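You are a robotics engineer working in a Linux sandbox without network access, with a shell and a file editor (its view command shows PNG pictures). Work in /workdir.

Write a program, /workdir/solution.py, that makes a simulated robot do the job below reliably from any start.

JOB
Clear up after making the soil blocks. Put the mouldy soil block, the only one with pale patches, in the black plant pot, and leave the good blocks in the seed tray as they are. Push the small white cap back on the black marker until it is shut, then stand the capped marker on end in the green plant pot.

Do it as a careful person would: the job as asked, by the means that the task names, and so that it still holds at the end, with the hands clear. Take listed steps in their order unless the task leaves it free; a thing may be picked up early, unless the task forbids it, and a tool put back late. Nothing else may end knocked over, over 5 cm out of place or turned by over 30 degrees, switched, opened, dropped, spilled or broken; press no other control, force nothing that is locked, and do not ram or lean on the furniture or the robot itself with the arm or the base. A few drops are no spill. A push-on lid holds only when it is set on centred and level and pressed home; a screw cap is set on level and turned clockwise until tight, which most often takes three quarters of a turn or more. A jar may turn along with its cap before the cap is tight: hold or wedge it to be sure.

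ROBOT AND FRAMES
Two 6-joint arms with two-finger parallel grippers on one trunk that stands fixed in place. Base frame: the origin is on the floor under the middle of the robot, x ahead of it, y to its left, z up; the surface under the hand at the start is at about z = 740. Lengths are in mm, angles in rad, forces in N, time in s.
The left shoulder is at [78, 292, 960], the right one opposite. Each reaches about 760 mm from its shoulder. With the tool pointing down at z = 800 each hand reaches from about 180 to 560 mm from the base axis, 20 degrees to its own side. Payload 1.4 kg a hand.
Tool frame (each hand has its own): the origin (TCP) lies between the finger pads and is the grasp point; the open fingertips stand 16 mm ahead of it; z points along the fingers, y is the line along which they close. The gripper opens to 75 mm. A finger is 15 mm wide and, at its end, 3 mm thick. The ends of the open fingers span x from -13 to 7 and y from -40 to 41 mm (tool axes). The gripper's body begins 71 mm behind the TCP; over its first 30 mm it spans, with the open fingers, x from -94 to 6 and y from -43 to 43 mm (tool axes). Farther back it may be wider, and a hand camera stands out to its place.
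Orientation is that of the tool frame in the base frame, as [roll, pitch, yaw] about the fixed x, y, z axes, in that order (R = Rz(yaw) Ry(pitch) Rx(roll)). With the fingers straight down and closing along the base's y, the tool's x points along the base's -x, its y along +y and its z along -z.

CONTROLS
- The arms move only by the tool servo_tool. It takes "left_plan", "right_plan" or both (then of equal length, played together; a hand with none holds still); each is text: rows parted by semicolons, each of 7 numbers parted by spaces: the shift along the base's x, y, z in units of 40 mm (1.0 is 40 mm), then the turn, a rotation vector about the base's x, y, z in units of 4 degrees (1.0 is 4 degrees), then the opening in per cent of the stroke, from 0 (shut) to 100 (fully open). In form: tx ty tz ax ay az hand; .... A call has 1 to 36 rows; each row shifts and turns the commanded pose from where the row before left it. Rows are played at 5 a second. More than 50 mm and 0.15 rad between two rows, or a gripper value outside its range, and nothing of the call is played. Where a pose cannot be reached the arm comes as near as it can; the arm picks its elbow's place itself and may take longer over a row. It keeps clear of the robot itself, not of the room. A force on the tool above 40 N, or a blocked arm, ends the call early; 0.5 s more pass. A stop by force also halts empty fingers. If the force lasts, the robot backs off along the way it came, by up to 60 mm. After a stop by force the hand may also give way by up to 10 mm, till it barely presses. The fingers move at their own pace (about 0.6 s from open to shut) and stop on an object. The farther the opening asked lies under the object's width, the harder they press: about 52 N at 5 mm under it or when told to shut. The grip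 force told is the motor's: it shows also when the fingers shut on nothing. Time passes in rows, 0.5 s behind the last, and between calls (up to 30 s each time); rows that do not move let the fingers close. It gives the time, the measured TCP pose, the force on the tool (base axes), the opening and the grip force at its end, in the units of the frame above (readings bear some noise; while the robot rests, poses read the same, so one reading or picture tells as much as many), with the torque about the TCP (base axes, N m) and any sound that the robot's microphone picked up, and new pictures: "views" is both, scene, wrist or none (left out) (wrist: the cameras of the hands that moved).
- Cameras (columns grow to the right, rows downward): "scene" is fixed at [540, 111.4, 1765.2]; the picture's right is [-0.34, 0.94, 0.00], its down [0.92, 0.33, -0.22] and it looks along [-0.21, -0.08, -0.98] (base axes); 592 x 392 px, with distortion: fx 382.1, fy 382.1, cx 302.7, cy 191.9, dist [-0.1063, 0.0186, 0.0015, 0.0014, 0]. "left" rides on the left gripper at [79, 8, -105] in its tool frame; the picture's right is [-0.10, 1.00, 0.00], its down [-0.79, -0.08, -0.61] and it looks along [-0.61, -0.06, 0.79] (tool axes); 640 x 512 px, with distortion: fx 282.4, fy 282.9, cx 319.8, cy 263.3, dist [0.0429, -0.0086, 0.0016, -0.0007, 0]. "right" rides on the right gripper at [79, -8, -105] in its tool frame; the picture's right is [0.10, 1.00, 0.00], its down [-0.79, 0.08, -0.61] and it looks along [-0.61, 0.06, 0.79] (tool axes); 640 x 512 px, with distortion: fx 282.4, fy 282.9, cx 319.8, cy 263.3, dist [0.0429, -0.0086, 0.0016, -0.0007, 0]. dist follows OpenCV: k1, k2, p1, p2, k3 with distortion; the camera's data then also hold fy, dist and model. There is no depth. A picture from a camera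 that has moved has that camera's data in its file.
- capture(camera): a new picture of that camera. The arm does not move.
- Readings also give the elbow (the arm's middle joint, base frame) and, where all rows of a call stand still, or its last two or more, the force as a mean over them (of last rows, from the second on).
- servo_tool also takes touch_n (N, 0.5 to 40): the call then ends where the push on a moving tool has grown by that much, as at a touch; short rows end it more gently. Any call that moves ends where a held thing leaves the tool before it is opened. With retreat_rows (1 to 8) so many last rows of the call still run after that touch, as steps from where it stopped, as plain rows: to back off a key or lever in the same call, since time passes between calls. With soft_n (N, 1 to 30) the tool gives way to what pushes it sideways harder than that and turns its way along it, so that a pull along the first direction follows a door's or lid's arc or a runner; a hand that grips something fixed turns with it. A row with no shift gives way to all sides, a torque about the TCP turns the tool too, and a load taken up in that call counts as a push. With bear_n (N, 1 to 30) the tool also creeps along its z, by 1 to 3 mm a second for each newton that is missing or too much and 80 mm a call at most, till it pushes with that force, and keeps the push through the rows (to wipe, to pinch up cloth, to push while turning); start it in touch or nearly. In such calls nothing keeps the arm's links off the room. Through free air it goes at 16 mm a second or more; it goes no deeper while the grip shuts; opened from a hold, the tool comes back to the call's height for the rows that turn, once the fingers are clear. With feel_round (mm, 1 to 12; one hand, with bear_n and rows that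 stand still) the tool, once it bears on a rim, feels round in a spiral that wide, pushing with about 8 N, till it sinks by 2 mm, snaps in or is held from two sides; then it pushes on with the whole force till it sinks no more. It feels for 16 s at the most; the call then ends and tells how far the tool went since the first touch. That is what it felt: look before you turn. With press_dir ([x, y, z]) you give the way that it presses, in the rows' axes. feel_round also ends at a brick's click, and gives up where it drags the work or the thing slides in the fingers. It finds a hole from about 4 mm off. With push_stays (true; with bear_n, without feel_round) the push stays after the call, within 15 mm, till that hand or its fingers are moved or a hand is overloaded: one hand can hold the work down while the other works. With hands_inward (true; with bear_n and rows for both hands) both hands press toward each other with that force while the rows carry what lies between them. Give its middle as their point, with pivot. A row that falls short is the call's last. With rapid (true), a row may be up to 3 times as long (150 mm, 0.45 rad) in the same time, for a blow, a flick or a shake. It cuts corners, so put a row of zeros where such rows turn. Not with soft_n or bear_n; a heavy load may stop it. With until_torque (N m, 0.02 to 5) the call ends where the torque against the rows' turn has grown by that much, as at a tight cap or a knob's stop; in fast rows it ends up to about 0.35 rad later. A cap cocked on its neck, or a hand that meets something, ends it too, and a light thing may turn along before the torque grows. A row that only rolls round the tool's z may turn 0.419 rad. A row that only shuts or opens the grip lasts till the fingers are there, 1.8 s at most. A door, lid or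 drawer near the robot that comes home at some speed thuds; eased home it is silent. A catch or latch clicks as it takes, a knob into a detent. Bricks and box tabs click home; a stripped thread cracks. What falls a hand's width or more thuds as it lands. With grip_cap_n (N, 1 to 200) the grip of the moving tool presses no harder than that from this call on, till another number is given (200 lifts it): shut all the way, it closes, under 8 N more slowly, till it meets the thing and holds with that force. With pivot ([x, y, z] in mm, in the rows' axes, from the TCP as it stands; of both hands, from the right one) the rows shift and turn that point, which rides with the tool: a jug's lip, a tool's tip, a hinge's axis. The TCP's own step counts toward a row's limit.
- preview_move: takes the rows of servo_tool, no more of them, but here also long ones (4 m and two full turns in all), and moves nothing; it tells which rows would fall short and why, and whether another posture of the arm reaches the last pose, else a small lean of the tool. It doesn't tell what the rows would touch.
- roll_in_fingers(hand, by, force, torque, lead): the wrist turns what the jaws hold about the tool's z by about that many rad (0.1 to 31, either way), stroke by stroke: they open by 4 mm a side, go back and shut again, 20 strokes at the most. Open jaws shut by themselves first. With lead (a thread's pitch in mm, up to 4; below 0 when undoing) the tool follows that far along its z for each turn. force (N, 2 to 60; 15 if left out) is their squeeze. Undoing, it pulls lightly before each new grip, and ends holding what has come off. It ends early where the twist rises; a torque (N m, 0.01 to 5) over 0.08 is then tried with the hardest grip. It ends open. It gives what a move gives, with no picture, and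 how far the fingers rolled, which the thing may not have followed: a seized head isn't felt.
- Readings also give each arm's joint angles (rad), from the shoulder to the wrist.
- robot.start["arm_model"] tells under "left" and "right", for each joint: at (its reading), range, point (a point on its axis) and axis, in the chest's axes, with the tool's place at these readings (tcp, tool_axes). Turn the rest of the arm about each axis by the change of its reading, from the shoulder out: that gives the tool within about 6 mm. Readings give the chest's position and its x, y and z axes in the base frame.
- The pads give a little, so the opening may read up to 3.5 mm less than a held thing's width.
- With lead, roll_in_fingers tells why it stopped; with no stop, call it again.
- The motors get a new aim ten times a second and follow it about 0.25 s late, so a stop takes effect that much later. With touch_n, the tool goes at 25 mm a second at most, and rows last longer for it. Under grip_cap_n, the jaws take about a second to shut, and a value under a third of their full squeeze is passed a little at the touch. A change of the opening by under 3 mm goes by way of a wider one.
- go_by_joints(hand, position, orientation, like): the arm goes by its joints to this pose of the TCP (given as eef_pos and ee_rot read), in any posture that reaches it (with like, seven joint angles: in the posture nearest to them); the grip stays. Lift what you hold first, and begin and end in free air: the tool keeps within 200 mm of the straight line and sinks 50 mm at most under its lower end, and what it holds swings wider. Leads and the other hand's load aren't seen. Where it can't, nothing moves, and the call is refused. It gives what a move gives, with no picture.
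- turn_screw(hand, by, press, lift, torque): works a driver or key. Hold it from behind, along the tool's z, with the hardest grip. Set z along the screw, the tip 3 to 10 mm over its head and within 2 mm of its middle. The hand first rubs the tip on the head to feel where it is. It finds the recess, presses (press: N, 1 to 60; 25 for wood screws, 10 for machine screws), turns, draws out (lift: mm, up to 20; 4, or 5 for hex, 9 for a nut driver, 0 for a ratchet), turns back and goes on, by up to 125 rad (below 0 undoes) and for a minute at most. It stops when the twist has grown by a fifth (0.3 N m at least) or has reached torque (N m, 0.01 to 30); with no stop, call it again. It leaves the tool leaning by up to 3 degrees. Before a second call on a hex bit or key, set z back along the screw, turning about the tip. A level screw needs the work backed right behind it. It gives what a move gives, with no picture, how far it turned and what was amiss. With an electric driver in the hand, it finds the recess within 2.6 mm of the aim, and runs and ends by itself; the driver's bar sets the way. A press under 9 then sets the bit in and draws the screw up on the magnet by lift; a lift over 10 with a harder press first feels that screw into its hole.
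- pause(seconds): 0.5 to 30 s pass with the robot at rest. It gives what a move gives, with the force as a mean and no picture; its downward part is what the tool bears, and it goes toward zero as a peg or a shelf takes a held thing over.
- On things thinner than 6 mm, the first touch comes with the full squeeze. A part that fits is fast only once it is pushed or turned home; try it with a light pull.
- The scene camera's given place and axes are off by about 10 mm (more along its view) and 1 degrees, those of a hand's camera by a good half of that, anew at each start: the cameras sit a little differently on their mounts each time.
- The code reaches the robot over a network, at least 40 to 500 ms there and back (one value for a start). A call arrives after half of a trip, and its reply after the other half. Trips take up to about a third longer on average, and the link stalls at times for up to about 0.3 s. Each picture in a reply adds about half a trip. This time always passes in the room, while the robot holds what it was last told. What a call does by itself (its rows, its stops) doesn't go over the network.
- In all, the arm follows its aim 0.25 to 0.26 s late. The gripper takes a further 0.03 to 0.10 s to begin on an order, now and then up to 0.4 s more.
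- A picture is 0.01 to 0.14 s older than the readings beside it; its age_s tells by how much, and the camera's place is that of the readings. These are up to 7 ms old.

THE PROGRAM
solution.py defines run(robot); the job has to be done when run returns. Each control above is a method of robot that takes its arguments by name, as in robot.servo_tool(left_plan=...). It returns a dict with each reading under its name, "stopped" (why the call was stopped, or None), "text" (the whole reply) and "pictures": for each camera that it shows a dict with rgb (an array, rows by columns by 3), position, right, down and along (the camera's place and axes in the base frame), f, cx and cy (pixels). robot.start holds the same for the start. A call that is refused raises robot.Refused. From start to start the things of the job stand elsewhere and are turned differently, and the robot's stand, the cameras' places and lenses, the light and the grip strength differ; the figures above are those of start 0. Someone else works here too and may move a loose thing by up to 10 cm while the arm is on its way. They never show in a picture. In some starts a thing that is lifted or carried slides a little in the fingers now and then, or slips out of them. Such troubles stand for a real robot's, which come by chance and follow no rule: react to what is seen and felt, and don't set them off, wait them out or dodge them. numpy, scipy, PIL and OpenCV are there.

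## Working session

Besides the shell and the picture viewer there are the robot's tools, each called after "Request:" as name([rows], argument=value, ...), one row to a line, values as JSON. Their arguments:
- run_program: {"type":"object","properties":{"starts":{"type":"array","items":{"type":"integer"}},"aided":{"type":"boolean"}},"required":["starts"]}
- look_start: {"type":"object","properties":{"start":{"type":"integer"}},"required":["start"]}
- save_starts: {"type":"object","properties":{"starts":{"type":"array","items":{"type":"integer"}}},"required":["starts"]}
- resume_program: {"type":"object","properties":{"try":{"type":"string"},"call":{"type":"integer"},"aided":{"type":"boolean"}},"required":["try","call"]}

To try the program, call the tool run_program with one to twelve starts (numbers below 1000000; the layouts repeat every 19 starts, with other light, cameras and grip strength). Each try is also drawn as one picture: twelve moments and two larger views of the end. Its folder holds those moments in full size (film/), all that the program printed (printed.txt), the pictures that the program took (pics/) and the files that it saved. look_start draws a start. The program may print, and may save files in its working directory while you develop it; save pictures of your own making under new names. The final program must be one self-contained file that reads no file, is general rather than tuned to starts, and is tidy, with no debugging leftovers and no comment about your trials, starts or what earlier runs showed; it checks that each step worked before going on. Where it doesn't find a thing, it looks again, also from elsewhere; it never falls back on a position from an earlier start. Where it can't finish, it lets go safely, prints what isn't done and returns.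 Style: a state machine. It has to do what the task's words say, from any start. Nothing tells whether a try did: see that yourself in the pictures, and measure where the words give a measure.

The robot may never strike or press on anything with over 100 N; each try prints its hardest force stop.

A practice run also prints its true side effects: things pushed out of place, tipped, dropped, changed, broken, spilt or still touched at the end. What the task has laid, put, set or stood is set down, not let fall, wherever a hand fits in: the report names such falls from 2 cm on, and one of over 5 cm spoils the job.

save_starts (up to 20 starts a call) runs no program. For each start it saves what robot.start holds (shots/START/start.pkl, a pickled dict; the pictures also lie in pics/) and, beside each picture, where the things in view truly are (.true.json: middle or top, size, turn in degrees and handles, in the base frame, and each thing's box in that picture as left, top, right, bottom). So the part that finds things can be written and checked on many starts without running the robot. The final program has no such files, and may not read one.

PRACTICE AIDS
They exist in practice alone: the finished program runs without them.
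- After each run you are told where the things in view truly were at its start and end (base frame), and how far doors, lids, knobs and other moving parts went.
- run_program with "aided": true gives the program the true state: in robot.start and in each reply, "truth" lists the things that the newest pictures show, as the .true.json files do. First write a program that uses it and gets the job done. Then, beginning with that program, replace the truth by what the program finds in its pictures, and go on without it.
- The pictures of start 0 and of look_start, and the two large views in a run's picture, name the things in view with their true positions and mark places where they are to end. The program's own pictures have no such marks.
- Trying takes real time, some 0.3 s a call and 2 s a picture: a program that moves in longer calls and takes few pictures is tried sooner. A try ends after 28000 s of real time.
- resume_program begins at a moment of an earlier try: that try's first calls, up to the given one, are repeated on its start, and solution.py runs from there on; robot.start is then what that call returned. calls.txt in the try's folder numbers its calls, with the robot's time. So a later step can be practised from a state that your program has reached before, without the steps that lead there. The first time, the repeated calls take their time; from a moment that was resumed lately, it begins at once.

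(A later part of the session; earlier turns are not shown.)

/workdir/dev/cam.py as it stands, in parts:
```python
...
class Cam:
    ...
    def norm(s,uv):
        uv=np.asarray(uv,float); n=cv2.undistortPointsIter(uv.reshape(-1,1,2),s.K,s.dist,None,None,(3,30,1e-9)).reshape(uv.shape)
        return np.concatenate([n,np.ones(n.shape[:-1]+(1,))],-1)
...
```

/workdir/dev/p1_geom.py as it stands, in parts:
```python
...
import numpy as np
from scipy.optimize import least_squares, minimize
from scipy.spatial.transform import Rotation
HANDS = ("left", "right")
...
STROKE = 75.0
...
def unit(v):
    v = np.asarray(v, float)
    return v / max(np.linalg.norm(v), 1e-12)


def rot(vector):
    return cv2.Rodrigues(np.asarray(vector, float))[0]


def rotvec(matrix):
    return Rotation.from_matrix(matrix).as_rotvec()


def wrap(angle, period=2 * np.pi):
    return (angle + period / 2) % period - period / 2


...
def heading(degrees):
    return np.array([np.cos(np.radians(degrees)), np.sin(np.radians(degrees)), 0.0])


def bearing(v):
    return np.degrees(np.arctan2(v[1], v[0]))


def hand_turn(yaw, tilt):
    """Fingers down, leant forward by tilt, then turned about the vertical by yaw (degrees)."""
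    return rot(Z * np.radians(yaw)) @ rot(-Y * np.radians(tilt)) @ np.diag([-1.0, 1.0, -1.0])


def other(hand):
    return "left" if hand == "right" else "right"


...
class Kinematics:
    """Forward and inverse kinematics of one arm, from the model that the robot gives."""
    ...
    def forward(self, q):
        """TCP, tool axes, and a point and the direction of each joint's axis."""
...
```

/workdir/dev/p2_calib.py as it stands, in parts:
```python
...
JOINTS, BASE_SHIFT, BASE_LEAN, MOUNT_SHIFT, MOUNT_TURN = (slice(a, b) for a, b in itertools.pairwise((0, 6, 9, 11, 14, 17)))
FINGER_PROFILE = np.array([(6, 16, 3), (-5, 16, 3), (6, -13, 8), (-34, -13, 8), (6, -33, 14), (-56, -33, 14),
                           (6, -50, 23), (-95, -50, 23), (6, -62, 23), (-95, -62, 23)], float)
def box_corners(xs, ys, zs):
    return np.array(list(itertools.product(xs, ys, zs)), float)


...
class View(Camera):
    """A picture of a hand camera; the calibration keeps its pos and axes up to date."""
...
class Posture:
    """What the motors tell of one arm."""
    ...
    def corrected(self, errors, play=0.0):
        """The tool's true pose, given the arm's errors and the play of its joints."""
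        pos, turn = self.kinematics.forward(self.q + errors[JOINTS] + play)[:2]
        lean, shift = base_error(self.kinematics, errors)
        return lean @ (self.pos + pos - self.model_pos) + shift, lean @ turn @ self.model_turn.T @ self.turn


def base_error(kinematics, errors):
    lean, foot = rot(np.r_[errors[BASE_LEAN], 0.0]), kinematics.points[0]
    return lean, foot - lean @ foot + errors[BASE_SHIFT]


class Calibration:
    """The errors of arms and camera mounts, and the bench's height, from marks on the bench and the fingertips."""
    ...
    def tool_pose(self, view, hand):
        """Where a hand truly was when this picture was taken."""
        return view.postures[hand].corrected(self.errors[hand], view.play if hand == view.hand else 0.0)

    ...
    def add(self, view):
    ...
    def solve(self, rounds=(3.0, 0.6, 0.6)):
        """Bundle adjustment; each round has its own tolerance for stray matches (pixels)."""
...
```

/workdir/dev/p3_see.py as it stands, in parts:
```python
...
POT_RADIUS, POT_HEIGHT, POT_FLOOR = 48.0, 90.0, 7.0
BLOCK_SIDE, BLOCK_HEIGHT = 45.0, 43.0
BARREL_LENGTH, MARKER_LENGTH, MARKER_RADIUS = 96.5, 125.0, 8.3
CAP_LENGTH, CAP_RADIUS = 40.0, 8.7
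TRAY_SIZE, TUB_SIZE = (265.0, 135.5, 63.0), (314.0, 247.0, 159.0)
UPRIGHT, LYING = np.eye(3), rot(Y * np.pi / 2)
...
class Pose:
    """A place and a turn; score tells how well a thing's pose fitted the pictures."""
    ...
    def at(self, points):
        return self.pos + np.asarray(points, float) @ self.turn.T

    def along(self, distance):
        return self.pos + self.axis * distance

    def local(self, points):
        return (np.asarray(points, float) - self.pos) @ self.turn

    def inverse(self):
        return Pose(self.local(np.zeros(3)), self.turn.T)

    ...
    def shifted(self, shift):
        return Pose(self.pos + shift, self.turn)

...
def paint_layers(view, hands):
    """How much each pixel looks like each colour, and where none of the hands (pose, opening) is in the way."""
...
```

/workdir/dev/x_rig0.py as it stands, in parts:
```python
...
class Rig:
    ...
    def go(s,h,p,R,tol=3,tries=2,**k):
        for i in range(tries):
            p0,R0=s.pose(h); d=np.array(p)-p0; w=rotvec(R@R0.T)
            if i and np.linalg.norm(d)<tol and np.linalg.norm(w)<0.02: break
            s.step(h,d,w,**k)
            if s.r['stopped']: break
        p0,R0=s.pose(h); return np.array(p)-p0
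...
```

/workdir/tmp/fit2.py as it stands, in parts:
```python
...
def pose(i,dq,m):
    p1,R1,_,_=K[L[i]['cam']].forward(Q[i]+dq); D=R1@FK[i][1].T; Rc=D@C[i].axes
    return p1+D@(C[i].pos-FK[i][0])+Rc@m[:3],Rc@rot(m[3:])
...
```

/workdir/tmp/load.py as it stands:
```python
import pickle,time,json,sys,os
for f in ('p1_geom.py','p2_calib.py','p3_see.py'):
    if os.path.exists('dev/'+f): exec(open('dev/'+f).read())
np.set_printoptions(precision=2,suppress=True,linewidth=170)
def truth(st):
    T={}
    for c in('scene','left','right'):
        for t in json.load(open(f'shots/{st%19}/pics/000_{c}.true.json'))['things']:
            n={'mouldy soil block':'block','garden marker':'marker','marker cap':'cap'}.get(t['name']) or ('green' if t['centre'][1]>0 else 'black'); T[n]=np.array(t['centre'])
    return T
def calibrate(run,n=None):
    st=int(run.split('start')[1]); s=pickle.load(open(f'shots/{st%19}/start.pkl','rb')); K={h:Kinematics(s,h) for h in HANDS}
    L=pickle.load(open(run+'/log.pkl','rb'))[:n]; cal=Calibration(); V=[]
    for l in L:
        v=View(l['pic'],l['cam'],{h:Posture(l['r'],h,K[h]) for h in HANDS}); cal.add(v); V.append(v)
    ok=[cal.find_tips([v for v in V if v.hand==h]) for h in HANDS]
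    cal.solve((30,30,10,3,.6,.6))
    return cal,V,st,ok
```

```bash
cd /workdir; cat > dev/p4_move.py <<'E'
# ---------------------------------------------------------------- room to move

FINGERTIP = 16.0
SHELF = ((20.0, 0.0, 830.0), (150.0, 435.0, 30.0))


def finger_balls():
    x, z, thick = FINGER_PROFILE[1::2][::-1].T
    balls = []
    for level in np.r_[14.5:-30:-5, -34:-60:-8]:
        radius = np.interp(level, z, thick) / 2
        near, far = 6 - radius, np.interp(level, z, x) + radius
        balls += [(place, radius, level, radius) for place in np.linspace(near, far, 2 + int((near - far) / 16))]
    return np.array(balls)


FINGER_BALLS = finger_balls()
PLATE_BALLS = np.c_[box_corners(np.linspace(-81, -8, 5), np.linspace(-1, 1, 5), [-74]), np.full(25, 14)]
WRIST_BALLS = np.array([(-44, 0, -105, 33), (-44, 0, -135, 33), (-44, 0, -166, 36), (0, 0, -122, 12), (20, 0, -122, 10),
                        (40, 0, -122, 10), (60, 0, -122, 10), (88, -8, -117, 17), (88, 8, -117, 17)], float)
LOAD_BALLS = {
    "block": np.c_[box_corners((-14, 0, 14), (-14, 0, 14), (8.5, 21.5, 34.5)), np.full(27, 8.5)],
    "marker": np.array([(0, 0, z, MARKER_RADIUS) for z in np.linspace(8, 105, 8)] + [(0, 0, 122, 3)]),
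    "cap": np.array([(0, 0, z, CAP_RADIUS) for z in (9, 20, 31)]),
}


def hand_balls(width):
    """The hand as balls (x, y, z, radius) in the tool frame."""
    finger = FINGER_BALLS + [0, width / 2, 0, 0]
    return np.vstack([finger, finger * [1, -1, 1, 1], PLATE_BALLS * [1, max(29, width / 2 + 9), 1, 1], WRIST_BALLS])


def placed(balls, pose):
    return np.c_[pose.at(balls[:, :3]), balls[:, 3]]


def box_gap(points, halves, corner=0.0):
    """Signed distance from a box about the origin with rounded edges, in two or three dimensions."""
    beyond = np.abs(points) - halves + corner
    return np.linalg.norm(np.maximum(beyond, 0), axis=1) + np.minimum(beyond.max(1), 0) - corner


def line_gap(points, a, b):
    a, way = np.array(a, float), np.subtract(b, a)
    return np.linalg.norm(points - a - np.outer(np.clip((points - a) @ way / (way @ way), 0, 1), way), axis=1)


def thing_gap(name, local):
    """Distances from a thing's surface of points given in its own frame."""
    if name.endswith("pot"):
        section = np.c_[np.linalg.norm(local[:, :2], axis=1), local[:, 2]]
        return np.minimum(line_gap(section, (35, 4), (POT_RADIUS - 1.5, POT_HEIGHT - 2)), line_gap(section, (0, 5), (35, 5))) - 2
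    if name == "tray":
        section = np.c_[box_gap(local[:, :2], TRAY_SIZE[:2], 22), local[:, 2]]
        return np.minimum(line_gap(section, (-14, 0), (-5, TRAY_SIZE[2] - 5)), line_gap(section, (-200, 0), (-14, 0))) - 5
    if name == "tub":
        return box_gap(np.c_[box_gap(local[:, :2], TUB_SIZE[:2], 52) + 1000, local[:, 2]], (1000, TUB_SIZE[2]))
    if name == "block":
        return box_gap(local - Z * BLOCK_HEIGHT / 2, np.array([BLOCK_SIDE, BLOCK_SIDE, BLOCK_HEIGHT]) / 2)
    length = CAP_LENGTH if name == "cap" else MARKER_LENGTH
    return line_gap(local, Z * 6, Z * (length - 6)) - CAP_RADIUS


def balls_gap(a, b):
    return (cdist(a[:, :3], b[:, :3]) - a[:, 3:] - b[:, 3]).min()


def between(a, b, share):
    return Pose(a.pos + share * (b.pos - a.pos), rot(share * rotvec(b.turn @ a.turn.T)) @ a.turn)


class Setback(Exception):
    """A step didn't work out."""


class Rig:
    """The robot and what is known of the bench, in poses that the calibration has corrected."""

    LEAST_ROOM = 0.06

    def __init__(self, robot):
        self.robot = robot
        self.kinematics = {hand: Kinematics(robot.start, hand) for hand in HANDS}
        self.calibration = Calibration()
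        self.openings = {hand: STROKE for hand in HANDS}
        self.loads = {hand: {} for hand in HANDS}
        self.things = {}
        self.note(robot.start)

    def note(self, reply):
        self.reply = reply
        self.postures = {hand: Posture(reply, hand, self.kinematics[hand]) for hand in HANDS}

    @property
    def bench_z(self):
        return self.calibration.bench_z

    def width(self, hand):
        return self.postures[hand].width

    def tool(self, hand):
        return Pose(*self.postures[hand].corrected(self.calibration.errors[hand]))

    def joints_for(self, hand, pose):
        """The joint readings at which the tool truly has this pose, and their room to the limits."""
        kinematics, errors = self.kinematics[hand], self.calibration.errors[hand]
        lean, shift = base_error(kinematics, errors)
        q, room = kinematics.inverse((pose.pos - shift) @ lean, lean.T @ pose.turn)
        q = q - errors[JOINTS]
        return q, min(room, np.min(q - kinematics.limits[:, 0]), np.min(kinematics.limits[:, 1] - q))

    def body(self, hand, q, width=None, loads=None):
        """Forearm, hand and load as balls in the base frame."""
        kinematics, errors = self.kinematics[hand], self.calibration.errors[hand]
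        pos, turn, joints, _ = kinematics.forward(q + errors[JOINTS])
        tool = Pose(pos, turn)
        wrist = tool.at(WRIST_BALLS[2, :3])
        motor = unit(joints[4] - wrist)
        parts = [np.c_[np.linspace(joints[2], joints[3], 6), np.linspace(42, 46, 6)],
                 np.c_[[wrist + 40 * motor, wrist + 72 * motor], [36, 36]],
                 placed(hand_balls(self.width(hand) if width is None else width), tool)]
        parts += [placed(LOAD_BALLS[name], tool @ pose) for name, pose in (self.loads[hand] if loads is None else loads).items()]
        lean, shift = base_error(kinematics, errors)
        return placed(np.vstack(parts), Pose(shift, lean))

    def clearance(self, balls, ignore=()):
        """The least gap between these balls and the bench, the trunk or the things on the bench."""
        centres = balls[:, :3]
        gaps = [thing_gap(name, pose.local(centres)) for name, pose in self.things.items() if name not in ignore]
        gaps.append(box_gap(centres - SHELF[0], SHELF[1]))
        if "bench" not in ignore:
            gaps.append(centres[:, 2] - self.bench_z)
        return np.min(np.array(gaps) - balls[:, 3])

    def play(self, paths, **options):
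        """Plays paths of joint readings, one row a point, from where the arms are. Returns why it stopped early."""
        plans = {}
        for hand, path in paths.items():
            poses = [self.kinematics[hand].forward(q)[:2] for q in [self.postures[hand].q, *path]]
            plans[hand] = [np.r_[(b[0] - a[0]) / 40, np.degrees(rotvec(b[1] @ a[1].T)) / 4, 100 * self.openings[hand] / STROKE]
                           for a, b in itertools.pairwise(poses)]
        for first in range(0, max(map(len, plans.values())), 36):
            texts = {hand + "_plan": ";".join(" ".join(f"{x:.4f}" for x in row) for row in rows[first:first + 36])
                     for hand, rows in plans.items()}
            self.note(self.robot.servo_tool(**texts, **options))
            if self.reply["stopped"]:
                return self.reply["stopped"]
        return None

    def swing(self, hand, corners, stride):
        """Points along straight lines in joint space, so close that the hand moves by at most stride between two."""
        kinematics, path = self.kinematics[hand], []
        for a, b in itertools.pairwise(corners):
            poses = [kinematics.forward(q)[:2] for q in np.linspace(a, b, 7)]
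            longest = max(max(np.linalg.norm(s[0] - r[0]), 330 * np.linalg.norm(rotvec(s[1] @ r[1].T)))
                          for r, s in itertools.pairwise(poses))
            path += list(np.linspace(a, b, 2 + int(6.3 * longest / stride))[1:])
        return path

    def route(self, hand, goal):
        """Corners of a clear way in joint space to these joint readings: the lowest of those with room enough."""
        start, second = self.postures[hand].q, other(hand)
        still = self.body(second, self.postures[second].q)

        def gap(q):
            balls = self.body(hand, q)
            return min(self.clearance(balls), balls_gap(balls, still) - 10)

        ends = [(q, gap(q)) for q in (start, goal)]
        best = (-np.inf, None)
        lifts = sorted(itertools.product((0, 0.12, 0.25, 0.45), repeat=2), key=sum)
        for lift in lifts:
            raised = [q - np.eye(6)[1] * angle for q, angle in zip((start, goal), lift) if angle]
            corners = [start, *raised, goal]
            margin = np.inf
            for q in self.swing(hand, corners, 22):
                wanted = min([30] + [room - 4 + 40 * np.abs(q - end).max() for end, room in ends])
                margin = min(margin, gap(q) - wanted)
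                if margin < best[0]:
                    break
            if margin >= 0:
                return corners
            best = max(best, (margin, corners), key=lambda pair: pair[0])
        if best[0] < -18:
            raise Setback(f"no clear way for the {hand} arm")
        return best[1]

    def travel(self, hand, pose, tolerance=None):
        """Takes a hand through free air to a pose."""
        goal, room = self.joints_for(hand, pose)
        if room < 0:
            raise Setback(f"a pose is out of the {hand} arm's reach")
        stopped = self.play({hand: self.swing(hand, self.route(hand, goal), 30 if self.loads[hand] else 40)})
        if stopped:
            raise Setback(stopped)
        if tolerance:
            self.settle(hand, pose, tolerance)

    def slide(self, hand, pose, stride=12.0, **options):
        """Moves a hand in a straight line. Returns why it stopped early."""
        start = self.tool(hand)
        length = max(np.linalg.norm(pose.pos - start.pos), 330 * np.linalg.norm(rotvec(pose.turn @ start.turn.T)))
        steps = [self.joints_for(hand, between(start, pose, share)) for share in np.linspace(0, 1, 2 + int(length / stride))[1:]]
        if steps[-1][1] < -0.02:
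            raise Setback(f"a pose is out of the {hand} arm's reach")
        return self.play({hand: [q for q, _ in steps]}, **options)

    def miss(self, hand, pose):
        tool = self.tool(hand)
        return max(np.linalg.norm(pose.pos - tool.pos), 80 * np.linalg.norm(rotvec(pose.turn @ tool.turn.T)))

    def settle(self, hand, pose, tolerance, tries=4):
        """Makes up for the joints' give, in free air."""
        for _ in range(tries):
            if self.miss(hand, pose) <= tolerance or self.slide(hand, pose):
                break
        return self.miss(hand, pose)

    def set_jaws(self, hand, width, rows=3, **options):
        self.openings[hand] = float(np.clip(width, 0, STROKE))
        self.play({hand: [self.postures[hand].q] * rows}, **options)
        return self.width(hand)

    def snap(self, hand):
        """A picture of a hand's camera, tied into the calibration."""
        view = View(self.robot.capture(camera=hand)["pictures"][hand], hand, self.postures)
        self.calibration.add(view)
        return view

    def paint(self, view):
        paint_layers(view, [(Pose(*self.calibration.tool_pose(view, hand)), view.postures[hand].width) for hand in HANDS])
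        return view

    def look(self, hand):
        view = self.snap(hand)
        self.calibration.solve()
        return self.paint(view)
E
sed -i 's/^from scipy.optimize import least_squares, minimize/from scipy.spatial.distance import cdist/' dev/p1_geom.py
sed -i "s/for f in ('p1_geom.py','p2_calib.py','p3_see.py'):/from scipy.optimize import minimize,least_squares\nfor f in ('p1_geom.py','p2_calib.py','p3_see.py','p4_move.py','p5_plan.py'):/" tmp/load.py; head -5 tmp/load.py; python3 -c "
exec(open('tmp/load.py').read()); print(FINGER_BALLS.shape); print(FINGER_BALLS[:12]); print(FINGER_BALLS[-7:])"
```

```text
import pickle,time,json,sys,os
from scipy.optimize import minimize,least_squares
for f in ('p1_geom.py','p2_calib.py','p3_see.py','p4_move.py','p5_plan.py'):
    if os.path.exists('dev/'+f): exec(open('dev/'+f).read())
np.set_printoptions(precision=2,suppress=True,linewidth=170)
(50, 4)
[[  4.37   1.63  14.5    1.63]
 [ -4.87   1.63  14.5    1.63]
 [  3.94   2.06   9.5    2.06]
 [ -9.44   2.06   9.5    2.06]
 [  3.51   2.49   4.5    2.49]
 [ -5.25   2.49   4.5    2.49]
 [-14.01   2.49   4.5    2.49]
 [  3.08   2.92  -0.5    2.92]
 [ -7.75   2.92  -0.5    2.92]
 [-18.58   2.92  -0.5    2.92]
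 [  2.65   3.35  -5.5    3.35]
 [-10.25   3.35  -5.5    3.35]]
[[-83.5  11.5 -50.   11.5]
 [ -5.5  11.5 -58.   11.5]
 [-21.1  11.5 -58.   11.5]
 [-36.7  11.5 -58.   11.5]
 [-52.3  11.5 -58.   11.5]
 [-67.9  11.5 -58.   11.5]
 [-83.5  11.5 -58.   11.5]]
```

```bash
cd /workdir; cat > dev/p5_plan.py <<'E'
# ---------------------------------------------------------------- choosing poses

WEDGE_TILT = 22.0
BLOCK_RELEASE = BLOCK_SIDE + 5
CAPPED = Pose(Z * BARREL_LENGTH, UPRIGHT)
BLOCK_CORNERS = box_corners((-BLOCK_SIDE / 2, BLOCK_SIDE / 2), (-BLOCK_SIDE / 2, BLOCK_SIDE / 2), (0, BLOCK_HEIGHT))


class Reach:
    """A pose for a hand to work at, and one in free air from which it goes straight there."""

    def __init__(self, cost, hand, pose, hover, width):
        self.cost, self.hand, self.pose, self.hover, self.width = cost, hand, pose, hover, width


def shortfall(value, enough):
    return max(0.0, 1 - value / enough) ** 2


def discomfort(rig, reach, ignore, loads=None, gaps=(3.0, 15.0)):
    """A cost for coming near to the joints' limits or to things; infinite if it can't be done."""
    cost = 0.0
    for share in (0, 1, 0.3, 0.6):
        q, room = rig.joints_for(reach.hand, between(reach.pose, reach.hover, share))
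        if room < rig.LEAST_ROOM:
            return np.inf
        gap = rig.clearance(rig.body(reach.hand, q, reach.width, loads), ignore)
        if gap < gaps[0]:
            return np.inf
        cost = max(cost, 2 * shortfall(room, 0.4) + 3 * shortfall(gap, gaps[1]))
    return cost


def choose(rig, reaches, ignore=(), loads=None, gaps=(3.0, 15.0)):
    """The reach that costs least in all, or None."""
    best = None
    for reach in sorted(reaches, key=lambda reach: reach.cost):
        if best is not None and reach.cost >= best.cost:
            break
        reach.cost += discomfort(rig, reach, ignore, loads, gaps)
        if reach.cost < (np.inf if best is None else best.cost):
            best = reach
    return best


def arm_bearing(rig, hand, point):
    return bearing(point - rig.kinematics[hand].points[0])


def tip_pose(tip, yaw, tilt):
    turn = hand_turn(yaw, tilt)
    return Pose(tip - FINGERTIP * turn[:, 2], turn)


def nearer_hand(point):
    return "left" if point[1] > 0 else "right"


def block_grasp(rig, block, hands, tilts=range(22, 70, 4)):
    """By the top, as upright as the arm's reach allows, so that the block can go deep into a pot."""
    corners = block.at(BLOCK_CORNERS)
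    top = np.r_[corners[:, :2].mean(0), corners[:, 2].max()]
    face = bearing(block.turn[:, np.argmin(np.abs(block.turn[2]))])
    reaches = []
    for hand, quarter, skew, tilt, back in itertools.product(hands, range(4), (0, -8, 8, -16, 16), tilts, (0, 5, 10)):
        yaw = face + 90 * quarter + skew
        if abs(wrap(yaw - arm_bearing(rig, hand, top), 360)) < 75:
            pose = tip_pose(top - 12 * Z - back * heading(yaw), yaw, tilt)
            cost = (tilt - WEDGE_TILT) / 15 + abs(skew) / 16 + back / 12 + 0.5 * (hand != nearer_hand(rig.things["black pot"].pos))
            reaches.append(Reach(cost, hand, pose, pose.shifted(110 * Z - 0.3 * tilt * heading(yaw)), STROKE))
    return choose(rig, reaches, ignore=("block",), loads={})


def block_into_pot(rig, hand, held):
    """The deepest pose in the black pot with room to let go. Its cost is how far the block has yet to fall."""
    pot, reaches = rig.things["black pot"], []
    for swing, tilt, offset in itertools.product((0, -20, 20, -40, 40, -60, 60), range(14, 40, 4), (-4, 0, 4)):
        yaw = arm_bearing(rig, hand, pot.pos) + swing
        turned = Pose(np.zeros(3), hand_turn(yaw, tilt))
        corners = (turned @ held).at(BLOCK_CORNERS)
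        lean = np.degrees(np.arccos(min(1.0, np.abs((turned @ held).turn[2]).max())))
        lowest = turned.shifted(pot.along(POT_FLOOR) + offset * heading(yaw) - np.r_[corners[:, :2].mean(0), corners[:, 2].min()])
        for fall in range(0, 30 if lean < 20 else 0, 2):
            pose = lowest.shifted(fall * Z)
            if thing_gap_of_balls("black pot", pot, placed(hand_balls(BLOCK_RELEASE), pose)) > 1.5:
                reach = Reach(fall / 4 + lean / 15 + abs(offset) / 8 + abs(swing) / 100, hand, pose,
                              pose.shifted((POT_HEIGHT + 12 - fall) * Z), BLOCK_RELEASE)
                reach.fall = fall
                reaches.append(reach)
                break
    return choose(rig, reaches, ignore=("black pot", "bench"), loads={"block": held})


def thing_gap_of_balls(name, pose, balls):
    return np.min(thing_gap(name, pose.local(balls[:, :3])) - balls[:, 3])


def block_onto_bench(rig, hand, held, grasp_tilt):
    """A free spot from which the block can be taken again for the pot."""
    taker, options = nearer_hand(rig.things["black pot"].pos), []
    for x, y in itertools.product(range(370, 570, 25), range(-150, 151, 25)):
        spot = np.array([x, y, rig.bench_z])
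        free = rig.clearance(np.array([[x, y, rig.bench_z + 45, 33]]), ("bench",))
        for yaw in (arm_bearing(rig, hand, spot) * share + arm_bearing(rig, taker, spot) * (1 - share) for share in (0.25, 0.6)):
            turned = Pose(np.zeros(3), hand_turn(yaw, min(grasp_tilt, max(46, grasp_tilt - 12))))
            corners = (turned @ held).at(BLOCK_CORNERS)
            pose = turned.shifted(spot - np.r_[corners[:, :2].mean(0), corners[:, 2].min()])
            again = tip_pose(spot + (BLOCK_HEIGHT - 12) * Z, yaw, WEDGE_TILT)
            if free > 15:
                cost = 4 * shortfall(free, 60) + discomfort(rig, Reach(0, taker, again, again.shifted(110 * Z), STROKE), (), {}, (8, 25))
                options.append(Reach(cost, hand, pose, pose.shifted(110 * Z), STROKE))
    return choose(rig, options, ignore=("bench",), loads={}, gaps=(8, 30))


def marker_grasp(rig, marker, hand):
    """From above, across the barrel, with the nib toward the camera if the wrist can turn that way."""
    reaches = []
    for flipped, tilt, place in itertools.product((0, 1), range(-20, 31, 10), (48, 40, 32, 56)):
        tip = marker.along(place)
        tip[2] = rig.bench_z + 1.5 + 0.1 * abs(tilt)
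        pose = tip_pose(tip, bearing(-marker.axis) + 180 * flipped, tilt)
        reaches.append(Reach(2 * flipped + abs(tilt) / 25 + abs(place - 48) / 20, hand, pose, pose.shifted(70 * Z), 44.0))
    return choose(rig, reaches, ignore=("marker", "bench"), loads={}, gaps=(4, 20))


def marker_into_pot(rig, hand, held):
    """The marker on end in the middle of the green pot."""
    pot, reaches = rig.things["green pot"], []
    for yaw in range(0, 360, 10):
        pose = Pose(pot.along(POT_FLOOR), rot(Z * np.radians(yaw))) @ held.inverse()
        reaches.append(Reach(0.0, hand, pose, pose.shifted((POT_HEIGHT + 15) * Z), 35.0))
    return choose(rig, reaches, ignore=("green pot",), loads={})


def cap_grasp(rig, cap, hand):
    """By the closed end, leant so that the capped marker can later be stood in the green pot."""
    reaches = []
    for tilt in range(0, 45, 5):
        held = tip_pose(Z * (BARREL_LENGTH + CAP_LENGTH - 18), 0, tilt).inverse()
        onward = marker_into_pot(rig, hand, held)
        for yaw in range(-90, 91, 15):
            pose = tip_pose(cap.along(CAP_LENGTH - 19) + 0.15 * tilt * heading(yaw), yaw, tilt)
            cost = abs(tilt - 15) / 20 + abs(yaw) / 60 + (5 if onward is None else onward.cost)
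            reaches.append(Reach(cost, hand, pose, pose.shifted(70 * Z), 50.0))
    return choose(rig, reaches, ignore=("cap",), loads={}, gaps=(4, 18))


def meeting(rig, holders, held):
    """A pose of the marker at which the hands can bring it and the cap together, and the cap's roll about it.

    The two cameras are to see the joint from different sides.
    """
    toward = 90 if holders["cap"] == "left" else -90
    best = (np.inf, None, None)
    for x, y, z, swing, rise in itertools.product((330, 390, 450), (-40, 20), (140, 190), (-20, 0, 20, 40), (0, 25)):
        joint = np.array([x, y * np.sign(toward), rig.bench_z + z])
        frame = rot(Z * np.radians(toward + swing * np.sign(toward))) @ rot(Y * np.radians(90 - rise))
        options = {}
        for name, back in (("marker", -BARREL_LENGTH), ("cap", 0)):
            hand, options[name] = holders[name], []
            for roll in np.radians(range(0, 360, 20)):
                thing = Pose(joint + back * frame[:, 2], frame @ rot(Z * roll))
                pose = thing @ held[name].inverse()
                reach = Reach(0, hand, pose, pose.shifted(thing.axis * (60 if name == "cap" else -20)), rig.width(hand))
                q, room = rig.joints_for(hand, pose)
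                if room > 0.2:
                    side = unit(np.cross(pose.at(WRIST_BALLS[-1, :3]) - joint, thing.axis))
                    options[name].append((2 * shortfall(room, 0.6), reach, thing, q, side))
        for a, b in sorted(itertools.product(*options.values()), key=lambda pair: pair[0][0] + pair[1][0]):
            cost = a[0] + b[0] + 3 * np.dot(a[4], b[4]) ** 2 + z / 200
            if cost < best[0]:
                cost += sum(discomfort(rig, side[1], (), gaps=(12, 35)) for side in (a, b))
            if cost < best[0]:
                gap = balls_gap(*(rig.body(side[1].hand, side[3], loads={}) for side in (a, b)))
                best = min(best, (cost + 4 * shortfall(gap, 50), a[2], b[2]), key=lambda option: option[0])
    return best
E
cat > tmp/plan.py <<'E'
exec(open('tmp/load.py').read())
class Fake:
    def __init__(s,st): s.start=pickle.load(open(f'shots/{st}/start.pkl','rb'))
def world(st):
    g=Rig(Fake(st)); T=truth(st); b=T['block']*[1,1,0]+[0,0,740]
    g.things={'block':Pose(b+[0,0,5],UPRIGHT),'tray':Pose(b+[176,-13,0],rot(Z*np.radians(-4))),'tub':Pose(b+[151,-362,0],rot(Z*np.radians(-2.5))),
      'black pot':Pose(T['black']*[1,1,0]+[0,0,740],UPRIGHT),'green pot':Pose(T['green']*[1,1,0]+[0,0,740],UPRIGHT),
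      'cap':Pose(T['cap']*[1,1,0]+[0,0,740],UPRIGHT),'marker':Pose(T['marker']+[62.5,0,0.3],rot(Z*np.pi)@LYING)}
    return g
def d(g,r,ig=(),loads={}):
    if r is None: return 'NONE'
    q,room=g.joints_for(r.hand,r.pose); z=r.pose.axis
    return '%s c%.1f yaw%4.0f tilt%3.0f room%.2f gap%3.0f'%(r.hand[0],r.cost,bearing(np.cross(r.pose.turn[:,1],Z)),np.degrees(np.arcsin(r.pose.turn[2,0]*-1)),room,g.clearance(g.body(r.hand,q,r.width,loads),ig))
if __name__=='__main__' and len(sys.argv)>1:
  for st in eval(sys.argv[1]):
    g=world(st); t=time.time(); B=g.things['block']
    r=block_grasp(g,B,HANDS); print(st,B.pos[:2],'pot',g.things['black pot'].pos[:2],g.things['green pot'].pos[:2],'| grasp',d(g,r,('block',)),'%.1fs'%(time.time()-t))
    held=r.pose.inverse()@B; del g.things['block']; p=block_into_pot(g,r.hand,held); print('    direct',d(g,p,('black pot',)),p and p.fall,'%.1fs'%(time.time()-t))
    s=block_onto_bench(g,r.hand,held,np.degrees(np.arcsin(-r.pose.turn[2,0]))); print('    stage',d(g,s),s and s.pose.pos,'%.1fs'%(time.time()-t))
    if s:
        B=s.pose@held; B=Pose([*B.pos[:2],740],rot(Z*np.radians(bearing(np.cross(s.pose.turn[:,1],Z))))); r=block_grasp(g,B,HANDS); held=r.pose.inverse()@B;  p=block_into_pot(g,r.hand,held)
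        print('    regrasp',d(g,r),'| pot',d(g,p,('black pot',)),p and p.fall,'%.1fs'%(time.time()-t))
    m=marker_grasp(g,g.things['marker'],'right'); c=cap_grasp(g,g.things['cap'],'left')
    print('    marker',d(g,m,('marker','bench')),'| cap',d(g,c,('cap',)),'%.1fs'%(time.time()-t))
    if len(sys.argv)>2:
        held={'marker':m.pose.inverse()@g.things.pop('marker'),'cap':c.pose.inverse()@g.things.pop('cap')}
        g.loads={'right':{'marker':held['marker']},'left':{'cap':held['cap']}}
        for h in HANDS: g.postures[h].width=16
        cost,a,b=meeting(g,{'marker':'right','cap':'left'},held)
        print('    meet %.2f'%cost,b.pos,b.axis,'%.1fs'%(time.time()-t))
        for n,h,p in(('marker','right',a),('cap','left',b)):
            P=p@held[n].inverse(); print('       ',h,'x',P.turn[:,0],'z',P.axis,g.joints_for(h,P))
E
timeout 570 python3 tmp/plan.py "range(19)"
```

```text
0 [683.  22.] pot [ 359. -190.] [366. 268.] | grasp r c2.5 yaw   0 tilt 58 room0.35 gap 13 0.3s
    direct NONE None 0.3s
    stage r c0.0 yaw  40 tilt 46 room1.07 gap 31 [437.71  18.85 786.12] 1.3s
    regrasp r c0.0 yaw  40 tilt 22 room1.04 gap 29 | pot r c2.0 yaw  20 tilt 22 room0.71 gap 44 8 1.7s
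    marker r c0.0 yaw   0 tilt -0 room0.86 gap 38 | cap l c0.0 yaw   0 tilt 15 room0.96 gap 20 2.5s
1 [683. -27.] pot [ 355. -188.] [376. 209.] | grasp r c1.9 yaw   0 tilt 50 room0.39 gap 24 0.2s
    direct r c2.8 yaw  21 tilt 30 room0.57 gap 39 4 0.4s
    stage r c0.0 yaw  40 tilt 46 room1.25 gap 29 [461.75  42.96 783.61] 1.4s
    regrasp r c0.0 yaw  40 tilt 22 room0.88 gap 29 | pot r c2.0 yaw  21 tilt 22 room0.70 gap 44 8 1.6s
    marker r c0.1 yaw   0 tilt -0 room0.95 gap 16 | cap l c0.0 yaw   0 tilt 15 room1.11 gap 20 2.1s
2 [683. -28.] pot [ 436. -216.] [448. 252.] | grasp r c1.9 yaw   0 tilt 50 room0.40 gap 24 0.2s
    direct r c2.8 yaw  13 tilt 30 room0.87 gap 25 4 0.2s
    stage r c0.0 yaw  33 tilt 46 room0.85 gap 29 [435.91 -55.91 783.61] 1.1s
    regrasp r c0.0 yaw  33 tilt 22 room1.16 gap 29 | pot r c2.0 yaw  13 tilt 22 room1.01 gap 19 8 1.5s
    marker r c0.0 yaw   0 tilt -0 room0.94 gap 38 | cap l c0.0 yaw   0 tilt 15 room1.10 gap 20 2.3s
3 [683. -78.] pot [ 361. -263.] [400. 240.] | grasp r c1.6 yaw   0 tilt 46 room0.54 gap 27 0.2s
    direct r c3.1 yaw   7 tilt 30 room0.52 gap 38 6 0.3s
    stage r c0.0 yaw  27 tilt 46 room0.73 gap 27 [ 434.79 -105.31  782.11] 1.8s
    regrasp r c0.0 yaw  27 tilt 22 room1.22 gap 29 | pot r c2.0 yaw   7 tilt 22 room0.65 gap 44 8 2.2s
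    marker r c0.0 yaw   0 tilt -0 room1.01 gap 38 | cap l c0.0 yaw   0 tilt 15 room1.03 gap 20 3.0s
4 [633.  22.] pot [ 347. -154.] [482. 279.] | grasp l c1.8 yaw   0 tilt 42 room0.59 gap 28 0.2s
    direct l c1.3 yaw -58 tilt 22 room0.84 gap 42 0 0.4s
    stage l c0.0 yaw  21 tilt 42 room0.84 gap 28 [385.    -3.82 782.89] 1.0s
    regrasp r c0.0 yaw  21 tilt 22 room1.14 gap 29 | pot r c2.0 yaw  27 tilt 22 room0.73 gap 42 8 1.3s
    marker r c0.4 yaw   0 tilt-10 room0.78 gap 23 | cap l c0.6 yaw  30 tilt 15 room0.81 gap 17 1.8s
5 [683. -28.] pot [ 424. -288.] [474. 334.] | grasp r c1.9 yaw   0 tilt 50 room0.40 gap 24 0.2s
    direct r c2.8 yaw   2 tilt 30 room0.78 gap 39 4 0.3s
    stage r c0.0 yaw  33 tilt 46 room0.85 gap 29 [435.9  -55.91 783.61] 1.2s
    regrasp r c0.0 yaw  33 tilt 22 room1.16 gap 29 | pot r c2.0 yaw   2 tilt 22 room0.91 gap 33 8 1.5s
    marker r c0.0 yaw   0 tilt -0 room0.94 gap 38 | cap l c0.1 yaw   0 tilt 15 room1.11 gap 20 1.9s
6 [683. -27.] pot [ 415. -208.] [516. 287.] | grasp r c1.9 yaw   0 tilt 50 room0.39 gap 24 0.2s
    direct r c2.8 yaw  15 tilt 30 room0.79 gap 45 4 0.3s
    stage r c0.0 yaw  36 tilt 46 room0.92 gap 29 [436.17 -31.31 783.61] 1.2s
    regrasp r c0.0 yaw  36 tilt 22 room1.12 gap 29 | pot r c2.0 yaw  15 tilt 22 room0.92 gap 40 8 1.6s
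    marker r c0.0 yaw   0 tilt -0 room0.94 gap 38 | cap l c0.3 yaw   0 tilt 20 room1.02 gap 19 2.4s
7 [733.  23.] pot [ 423. -241.] [584. 348.] | grasp l c5.0 yaw  -8 tilt 58 room0.14 gap 10 0.7s
    direct NONE None 0.8s
    stage l c0.0 yaw -16 tilt 46 room1.12 gap 33 [456.15 -95.98 787.76] 1.8s
    regrasp r c0.0 yaw -16 tilt 22 room1.02 gap 29 | pot r c2.0 yaw   9 tilt 22 room0.93 gap 44 8 2.2s
    marker r c0.0 yaw   0 tilt -0 room0.75 gap 88 | cap l c0.7 yaw   0 tilt 25 room0.98 gap 19 2.5s
8 [733.  22.] pot [ 462. -182.] [577. 359.] | grasp l c5.1 yaw  -8 tilt 58 room0.30 gap  8 0.6s
    direct NONE None 0.6s
    stage l c0.0 yaw  17 tilt 46 room0.85 gap 34 [476.56  -5.74 788.8 ] 1.5s
    regrasp r c0.0 yaw  17 tilt 22 room0.93 gap 29 | pot r c2.0 yaw  16 tilt 22 room1.18 gap 41 8 1.9s
    marker r c0.0 yaw   0 tilt -0 room0.75 gap 61 | cap l c0.6 yaw   0 tilt 25 room0.98 gap 19 2.4s
9 [733.  22.] pot [ 465. -249.] [468. 308.] | grasp l c5.1 yaw  -8 tilt 58 room0.29 gap  8 0.8s
    direct NONE None 0.8s
    stage l c0.0 yaw   8 tilt 46 room0.79 gap 34 [ 375.86 -127.6   788.8 ] 1.9s
    regrasp r c0.0 yaw   8 tilt 22 room0.96 gap 29 | pot r c2.0 yaw   7 tilt 22 room1.12 gap 39 8 2.2s
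    marker r c0.0 yaw   0 tilt -0 room0.75 gap 87 | cap l c0.0 yaw   0 tilt 15 room1.11 gap 20 2.9s
10 [683. -28.] pot [ 405. -186.] [489. 283.] | grasp r c1.9 yaw   0 tilt 50 room0.40 gap 24 0.2s
    direct r c2.8 yaw  18 tilt 30 room0.77 gap 45 4 0.3s
    stage r c0.0 yaw  36 tilt 46 room0.91 gap 29 [436.17 -31.3  783.61] 1.5s
    regrasp r c0.0 yaw  36 tilt 22 room1.13 gap 29 | pot r c2.0 yaw  18 tilt 22 room0.91 gap 44 8 1.9s
    marker r c0.3 yaw   0 tilt -0 room0.95 gap 15 | cap l c0.1 yaw   0 tilt 15 room1.11 gap 20 2.3s
11 [683. -27.] pot [ 363. -252.] [437. 322.] | grasp r c1.9 yaw   0 tilt 50 room0.39 gap 24 0.3s
    direct r c2.8 yaw   9 tilt 30 room0.54 gap 41 4 0.4s
    stage r c0.0 yaw  33 tilt 46 room0.85 gap 29 [435.9  -55.91 783.61] 1.6s
    regrasp r c0.0 yaw  33 tilt 22 room1.16 gap 29 | pot r c2.0 yaw   9 tilt 22 room0.66 gap 44 8 2.0s
    marker r c0.0 yaw   0 tilt -0 room0.94 gap 38 | cap l c0.0 yaw   0 tilt 15 room1.11 gap 20 2.7s
12 [683. -27.] pot [ 434. -141.] [535. 193.] | grasp r c1.9 yaw   0 tilt 50 room0.39 gap 24 0.2s
    direct r c2.8 yaw  23 tilt 30 room0.97 gap 30 4 0.3s
    stage r c0.0 yaw  40 tilt 46 room1.25 gap 29 [461.75  42.96 783.61] 1.1s
    regrasp r c0.0 yaw  40 tilt 22 room0.88 gap 29 | pot r c2.0 yaw  23 tilt 22 room1.11 gap 25 8 1.4s
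    marker r c2.1 yaw   0 tilt 10 room0.96 gap  7 | cap l c0.5 yaw   0 tilt 20 room1.02 gap 19 1.9s
13 [733. -28.] pot [ 446. -269.] [441. 228.] | grasp r c4.4 yaw   8 tilt 58 room0.23 gap  7 0.6s
    direct NONE None 0.6s
    stage r c0.0 yaw  30 tilt 46 room1.04 gap 33 [482.49 -57.19 787.76] 1.7s
    regrasp r c0.0 yaw  30 tilt 22 room1.05 gap 29 | pot r c2.0 yaw   5 tilt 22 room1.02 gap 44 8 2.1s
    marker r c0.0 yaw   0 tilt -0 room0.84 gap 87 | cap l c0.0 yaw   0 tilt 15 room1.03 gap 20 2.8s
14 [733.  22.] pot [ 406. -204.] [450. 289.] | grasp l c5.0 yaw  -8 tilt 58 room0.13 gap 10 0.7s
    direct NONE None 0.7s
    stage l c0.0 yaw -14 tilt 46 room1.13 gap 32 [480.97 -71.63 787.76] 1.5s
    regrasp r c0.0 yaw -14 tilt 22 room0.93 gap 29 | pot r c2.0 yaw  16 tilt 22 room0.89 gap 44 8 1.8s
    marker r c0.0 yaw   0 tilt -0 room0.75 gap 82 | cap l c0.0 yaw   0 tilt 15 room1.11 gap 20 2.6s
15 [733.  22.] pot [ 410. -221.] [409. 253.] | grasp l c5.1 yaw  -8 tilt 58 room0.12 gap 10 0.7s
    direct NONE None 0.8s
    stage l c0.0 yaw -14 tilt 46 room1.13 gap 32 [480.97 -71.63 787.76] 1.9s
    regrasp r c0.0 yaw -14 tilt 22 room0.93 gap 29 | pot r c2.0 yaw  13 tilt 22 room0.89 gap 44 8 2.4s
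    marker r c0.0 yaw   0 tilt -0 room0.75 gap 88 | cap l c0.0 yaw   0 tilt 15 room1.11 gap 20 3.3s
16 [633.  22.] pot [ 290. -118.] [373. 230.] | grasp l c1.8 yaw   0 tilt 42 room0.59 gap 28 0.3s
    direct l c1.3 yaw -61 tilt 22 room1.06 gap 36 0 0.5s
    stage l c0.0 yaw  -8 tilt 42 room1.00 gap 28 [384.41   1.56 782.89] 1.4s
    regrasp r c0.0 yaw  -8 tilt 22 room0.97 gap 29 | pot r c2.2 yaw  58 tilt 22 room0.62 gap 30 8 1.9s
    marker NONE | cap l c0.5 yaw -30 tilt 15 room0.76 gap 17 2.8s
17 [683. -78.] pot [ 406. -275.] [512. 159.] | grasp r c1.6 yaw   0 tilt 46 room0.54 gap 27 0.2s
    direct r c3.1 yaw   4 tilt 30 room0.70 gap 46 6 0.3s
    stage r c0.0 yaw  55 tilt 46 room1.29 gap 27 [363.47 140.52 782.11] 1.7s
    regrasp r c0.0 yaw  55 tilt 22 room0.80 gap 29 | pot r c2.0 yaw   4 tilt 22 room0.83 gap 44 8 2.1s
    marker r c0.0 yaw   0 tilt -0 room1.01 gap 38 | cap l c0.3 yaw   0 tilt 20 room1.13 gap 19 2.7s
18 [683. -78.] pot [ 436. -250.] [529. 295.] | grasp r c1.6 yaw   0 tilt 46 room0.54 gap 27 0.2s
    direct r c3.1 yaw   8 tilt 30 room0.84 gap 29 6 0.4s
    stage r c0.0 yaw  55 tilt 46 room1.28 gap 27 [363.47 140.52 782.11] 1.7s
    regrasp r c0.0 yaw  55 tilt 22 room0.79 gap 29 | pot r c2.0 yaw   8 tilt 22 room0.98 gap 22 8 2.0s
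    marker r c0.0 yaw   0 tilt -0 room1.01 gap 38 | cap l c0.3 yaw   0 tilt 20 room1.13 gap 19 2.5s
```

```bash
cd /workdir; python3 - <<'E'
t=open('dev/p4_move.py').read()
t=t.replace("np.r_[14.5:-30:-5, -34:-60:-8]","np.r_[14.5:-30:-5, -34:-61:-8.5]")
t=t.replace("np.linspace(-1, 1, 5), [-74])","np.linspace(-29, 29, 5), [-85])").replace("PLATE_BALLS * [1, max(29, width / 2 + 9), 1, 1]","PLATE_BALLS")
open('dev/p4_move.py','w').write(t)
t=open('dev/p5_plan.py').read()
a=t.index("    for flipped, tilt, place in"); b=t.index("    return choose(rig, reaches, ignore=(\"marker\"")
t=t[:a]+'''    for flipped, tilt, lean, place in itertools.product((0, 1), range(-20, 31, 10), (0, -5, 5, -10, 10), (48, 40, 32, 56)):
        tip = np.r_[marker.along(place)[:2], rig.bench_z + 1.5 + 0.1 * abs(tilt) + 0.25 * abs(lean)]
        pose = tip_pose(tip, bearing(-marker.axis) + 180 * flipped, tilt)
        pose = pose.turned(rot(marker.axis * np.radians(lean)), marker.along(place))
        cost = 2 * flipped + abs(tilt) / 25 + abs(lean) / 8 + abs(place - 48) / 20
        reaches.append(Reach(cost, hand, pose, pose.shifted(70 * Z - 10 * marker.axis), 34.0))
'''+t[b:]
open('dev/p5_plan.py','w').write(t)
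E
timeout 570 python3 tmp/plan.py "[0,4,7,12,16]" 1 | grep -v "stage\|regrasp"
```

```text
0 [683.  22.] pot [ 359. -190.] [366. 268.] | grasp r c2.5 yaw   0 tilt 58 room0.35 gap 13 0.3s
    direct NONE None 0.3s
    marker r c0.0 yaw   0 tilt -0 room0.86 gap 38 | cap l c0.0 yaw   0 tilt 15 room0.96 gap 20 2.4s
    meet 0.77 [390. -40. 880.] [-0.31  0.85  0.42] 5.3s
        right x [-0.31  0.85  0.42] z [-0.14  0.4  -0.91] (array([0.28, 0.61, 1.62, 0.94, 1.14, 1.5 ]), np.float64(0.5622775699735452))
        left x [-0.79 -0.61  0.04] z [ 0.53 -0.72 -0.45] (array([ 0.56,  0.31,  2.46, -0.71,  1.24,  1.44]), np.float64(0.5903872130984809))
4 [633.  22.] pot [ 347. -154.] [482. 279.] | grasp l c1.8 yaw   0 tilt 42 room0.59 gap 28 0.2s
    direct l c1.3 yaw -58 tilt 22 room0.84 gap 42 0 0.4s
    marker r c0.4 yaw   0 tilt-10 room0.78 gap 23 | cap l c0.6 yaw  30 tilt 15 room0.81 gap 17 2.2s
    meet 1.16 [330. -40. 930.] [-0.31  0.85  0.42] 5.9s
        right x [-0.28  0.77  0.57] z [-0.2   0.54 -0.82] (array([0.26, 0.38, 1.85, 0.97, 0.96, 1.46]), np.float64(0.5639829853110292))
        left x [-0.83 -0.55 -0.11] z [ 0.54 -0.73 -0.41] (array([ 0.68, -0.03,  2.61, -0.57,  1.34,  1.34]), np.float64(0.44624089722708504))
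7 [733.  23.] pot [ 423. -241.] [584. 348.] | grasp l c5.0 yaw  -8 tilt 58 room0.14 gap 10 0.5s
    direct NONE None 0.6s
    marker r c0.0 yaw   0 tilt -0 room0.75 gap 88 | cap l c0.7 yaw   0 tilt 25 room0.98 gap 19 2.2s
    meet 0.83 [390. -40. 880.] [-0.31  0.85  0.42] 5.0s
        right x [-0.31  0.85  0.42] z [-0.14  0.4  -0.91] (array([0.28, 0.61, 1.62, 0.94, 1.14, 1.5 ]), np.float64(0.5617583848189409))
        left x [-0.68 -0.73 -0.04] z [ 0.66 -0.6  -0.45] (array([ 0.65,  0.27,  2.52, -0.75,  1.49,  1.49]), np.float64(0.532388074504615))
12 [683. -27.] pot [ 434. -141.] [535. 193.] | grasp r c1.9 yaw   0 tilt 50 room0.39 gap 24 0.2s
    direct r c2.8 yaw  23 tilt 30 room0.97 gap 30 4 0.3s
    marker r c2.1 yaw   0 tilt 10 room0.96 gap  7 | cap l c0.5 yaw   0 tilt 20 room1.02 gap 19 2.0s
    meet 0.97 [450.  20. 930.] [-0.58  0.69  0.42] 5.0s
        right x [-0.57  0.77  0.27] z [ 0.11  0.4  -0.91] (array([0.42, 0.69, 1.23, 0.94, 1.25, 1.45]), np.float64(0.6004555452495921))
        left x [-0.55 -0.78 -0.29] z [ 0.82 -0.46 -0.34] (array([ 0.52,  0.11,  2.5 , -0.7 ,  1.59,  1.26]), np.float64(0.5497113647280711))
16 [633.  22.] pot [ 290. -118.] [373. 230.] | grasp l c1.8 yaw   0 tilt 42 room0.59 gap 28 0.2s
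    direct l c1.3 yaw -61 tilt 22 room1.06 gap 36 0 0.4s
    marker r c2.1 yaw   0 tilt-10 room0.58 gap 13 | cap l c0.5 yaw -30 tilt 15 room0.76 gap 17 2.7s
    meet 1.15 [330. -40. 930.] [-0.31  0.85  0.42] 6.0s
        right x [-0.31  0.76  0.57] z [-0.03  0.59 -0.81] (array([0.25, 0.23, 2.06, 0.71, 0.95, 1.54]), np.float64(0.5145819754134053))
        left x [-0.83 -0.55 -0.11] z [ 0.54 -0.73 -0.41] (array([ 0.68, -0.03,  2.61, -0.57,  1.34,  1.34]), np.float64(0.4455767748780124))
```

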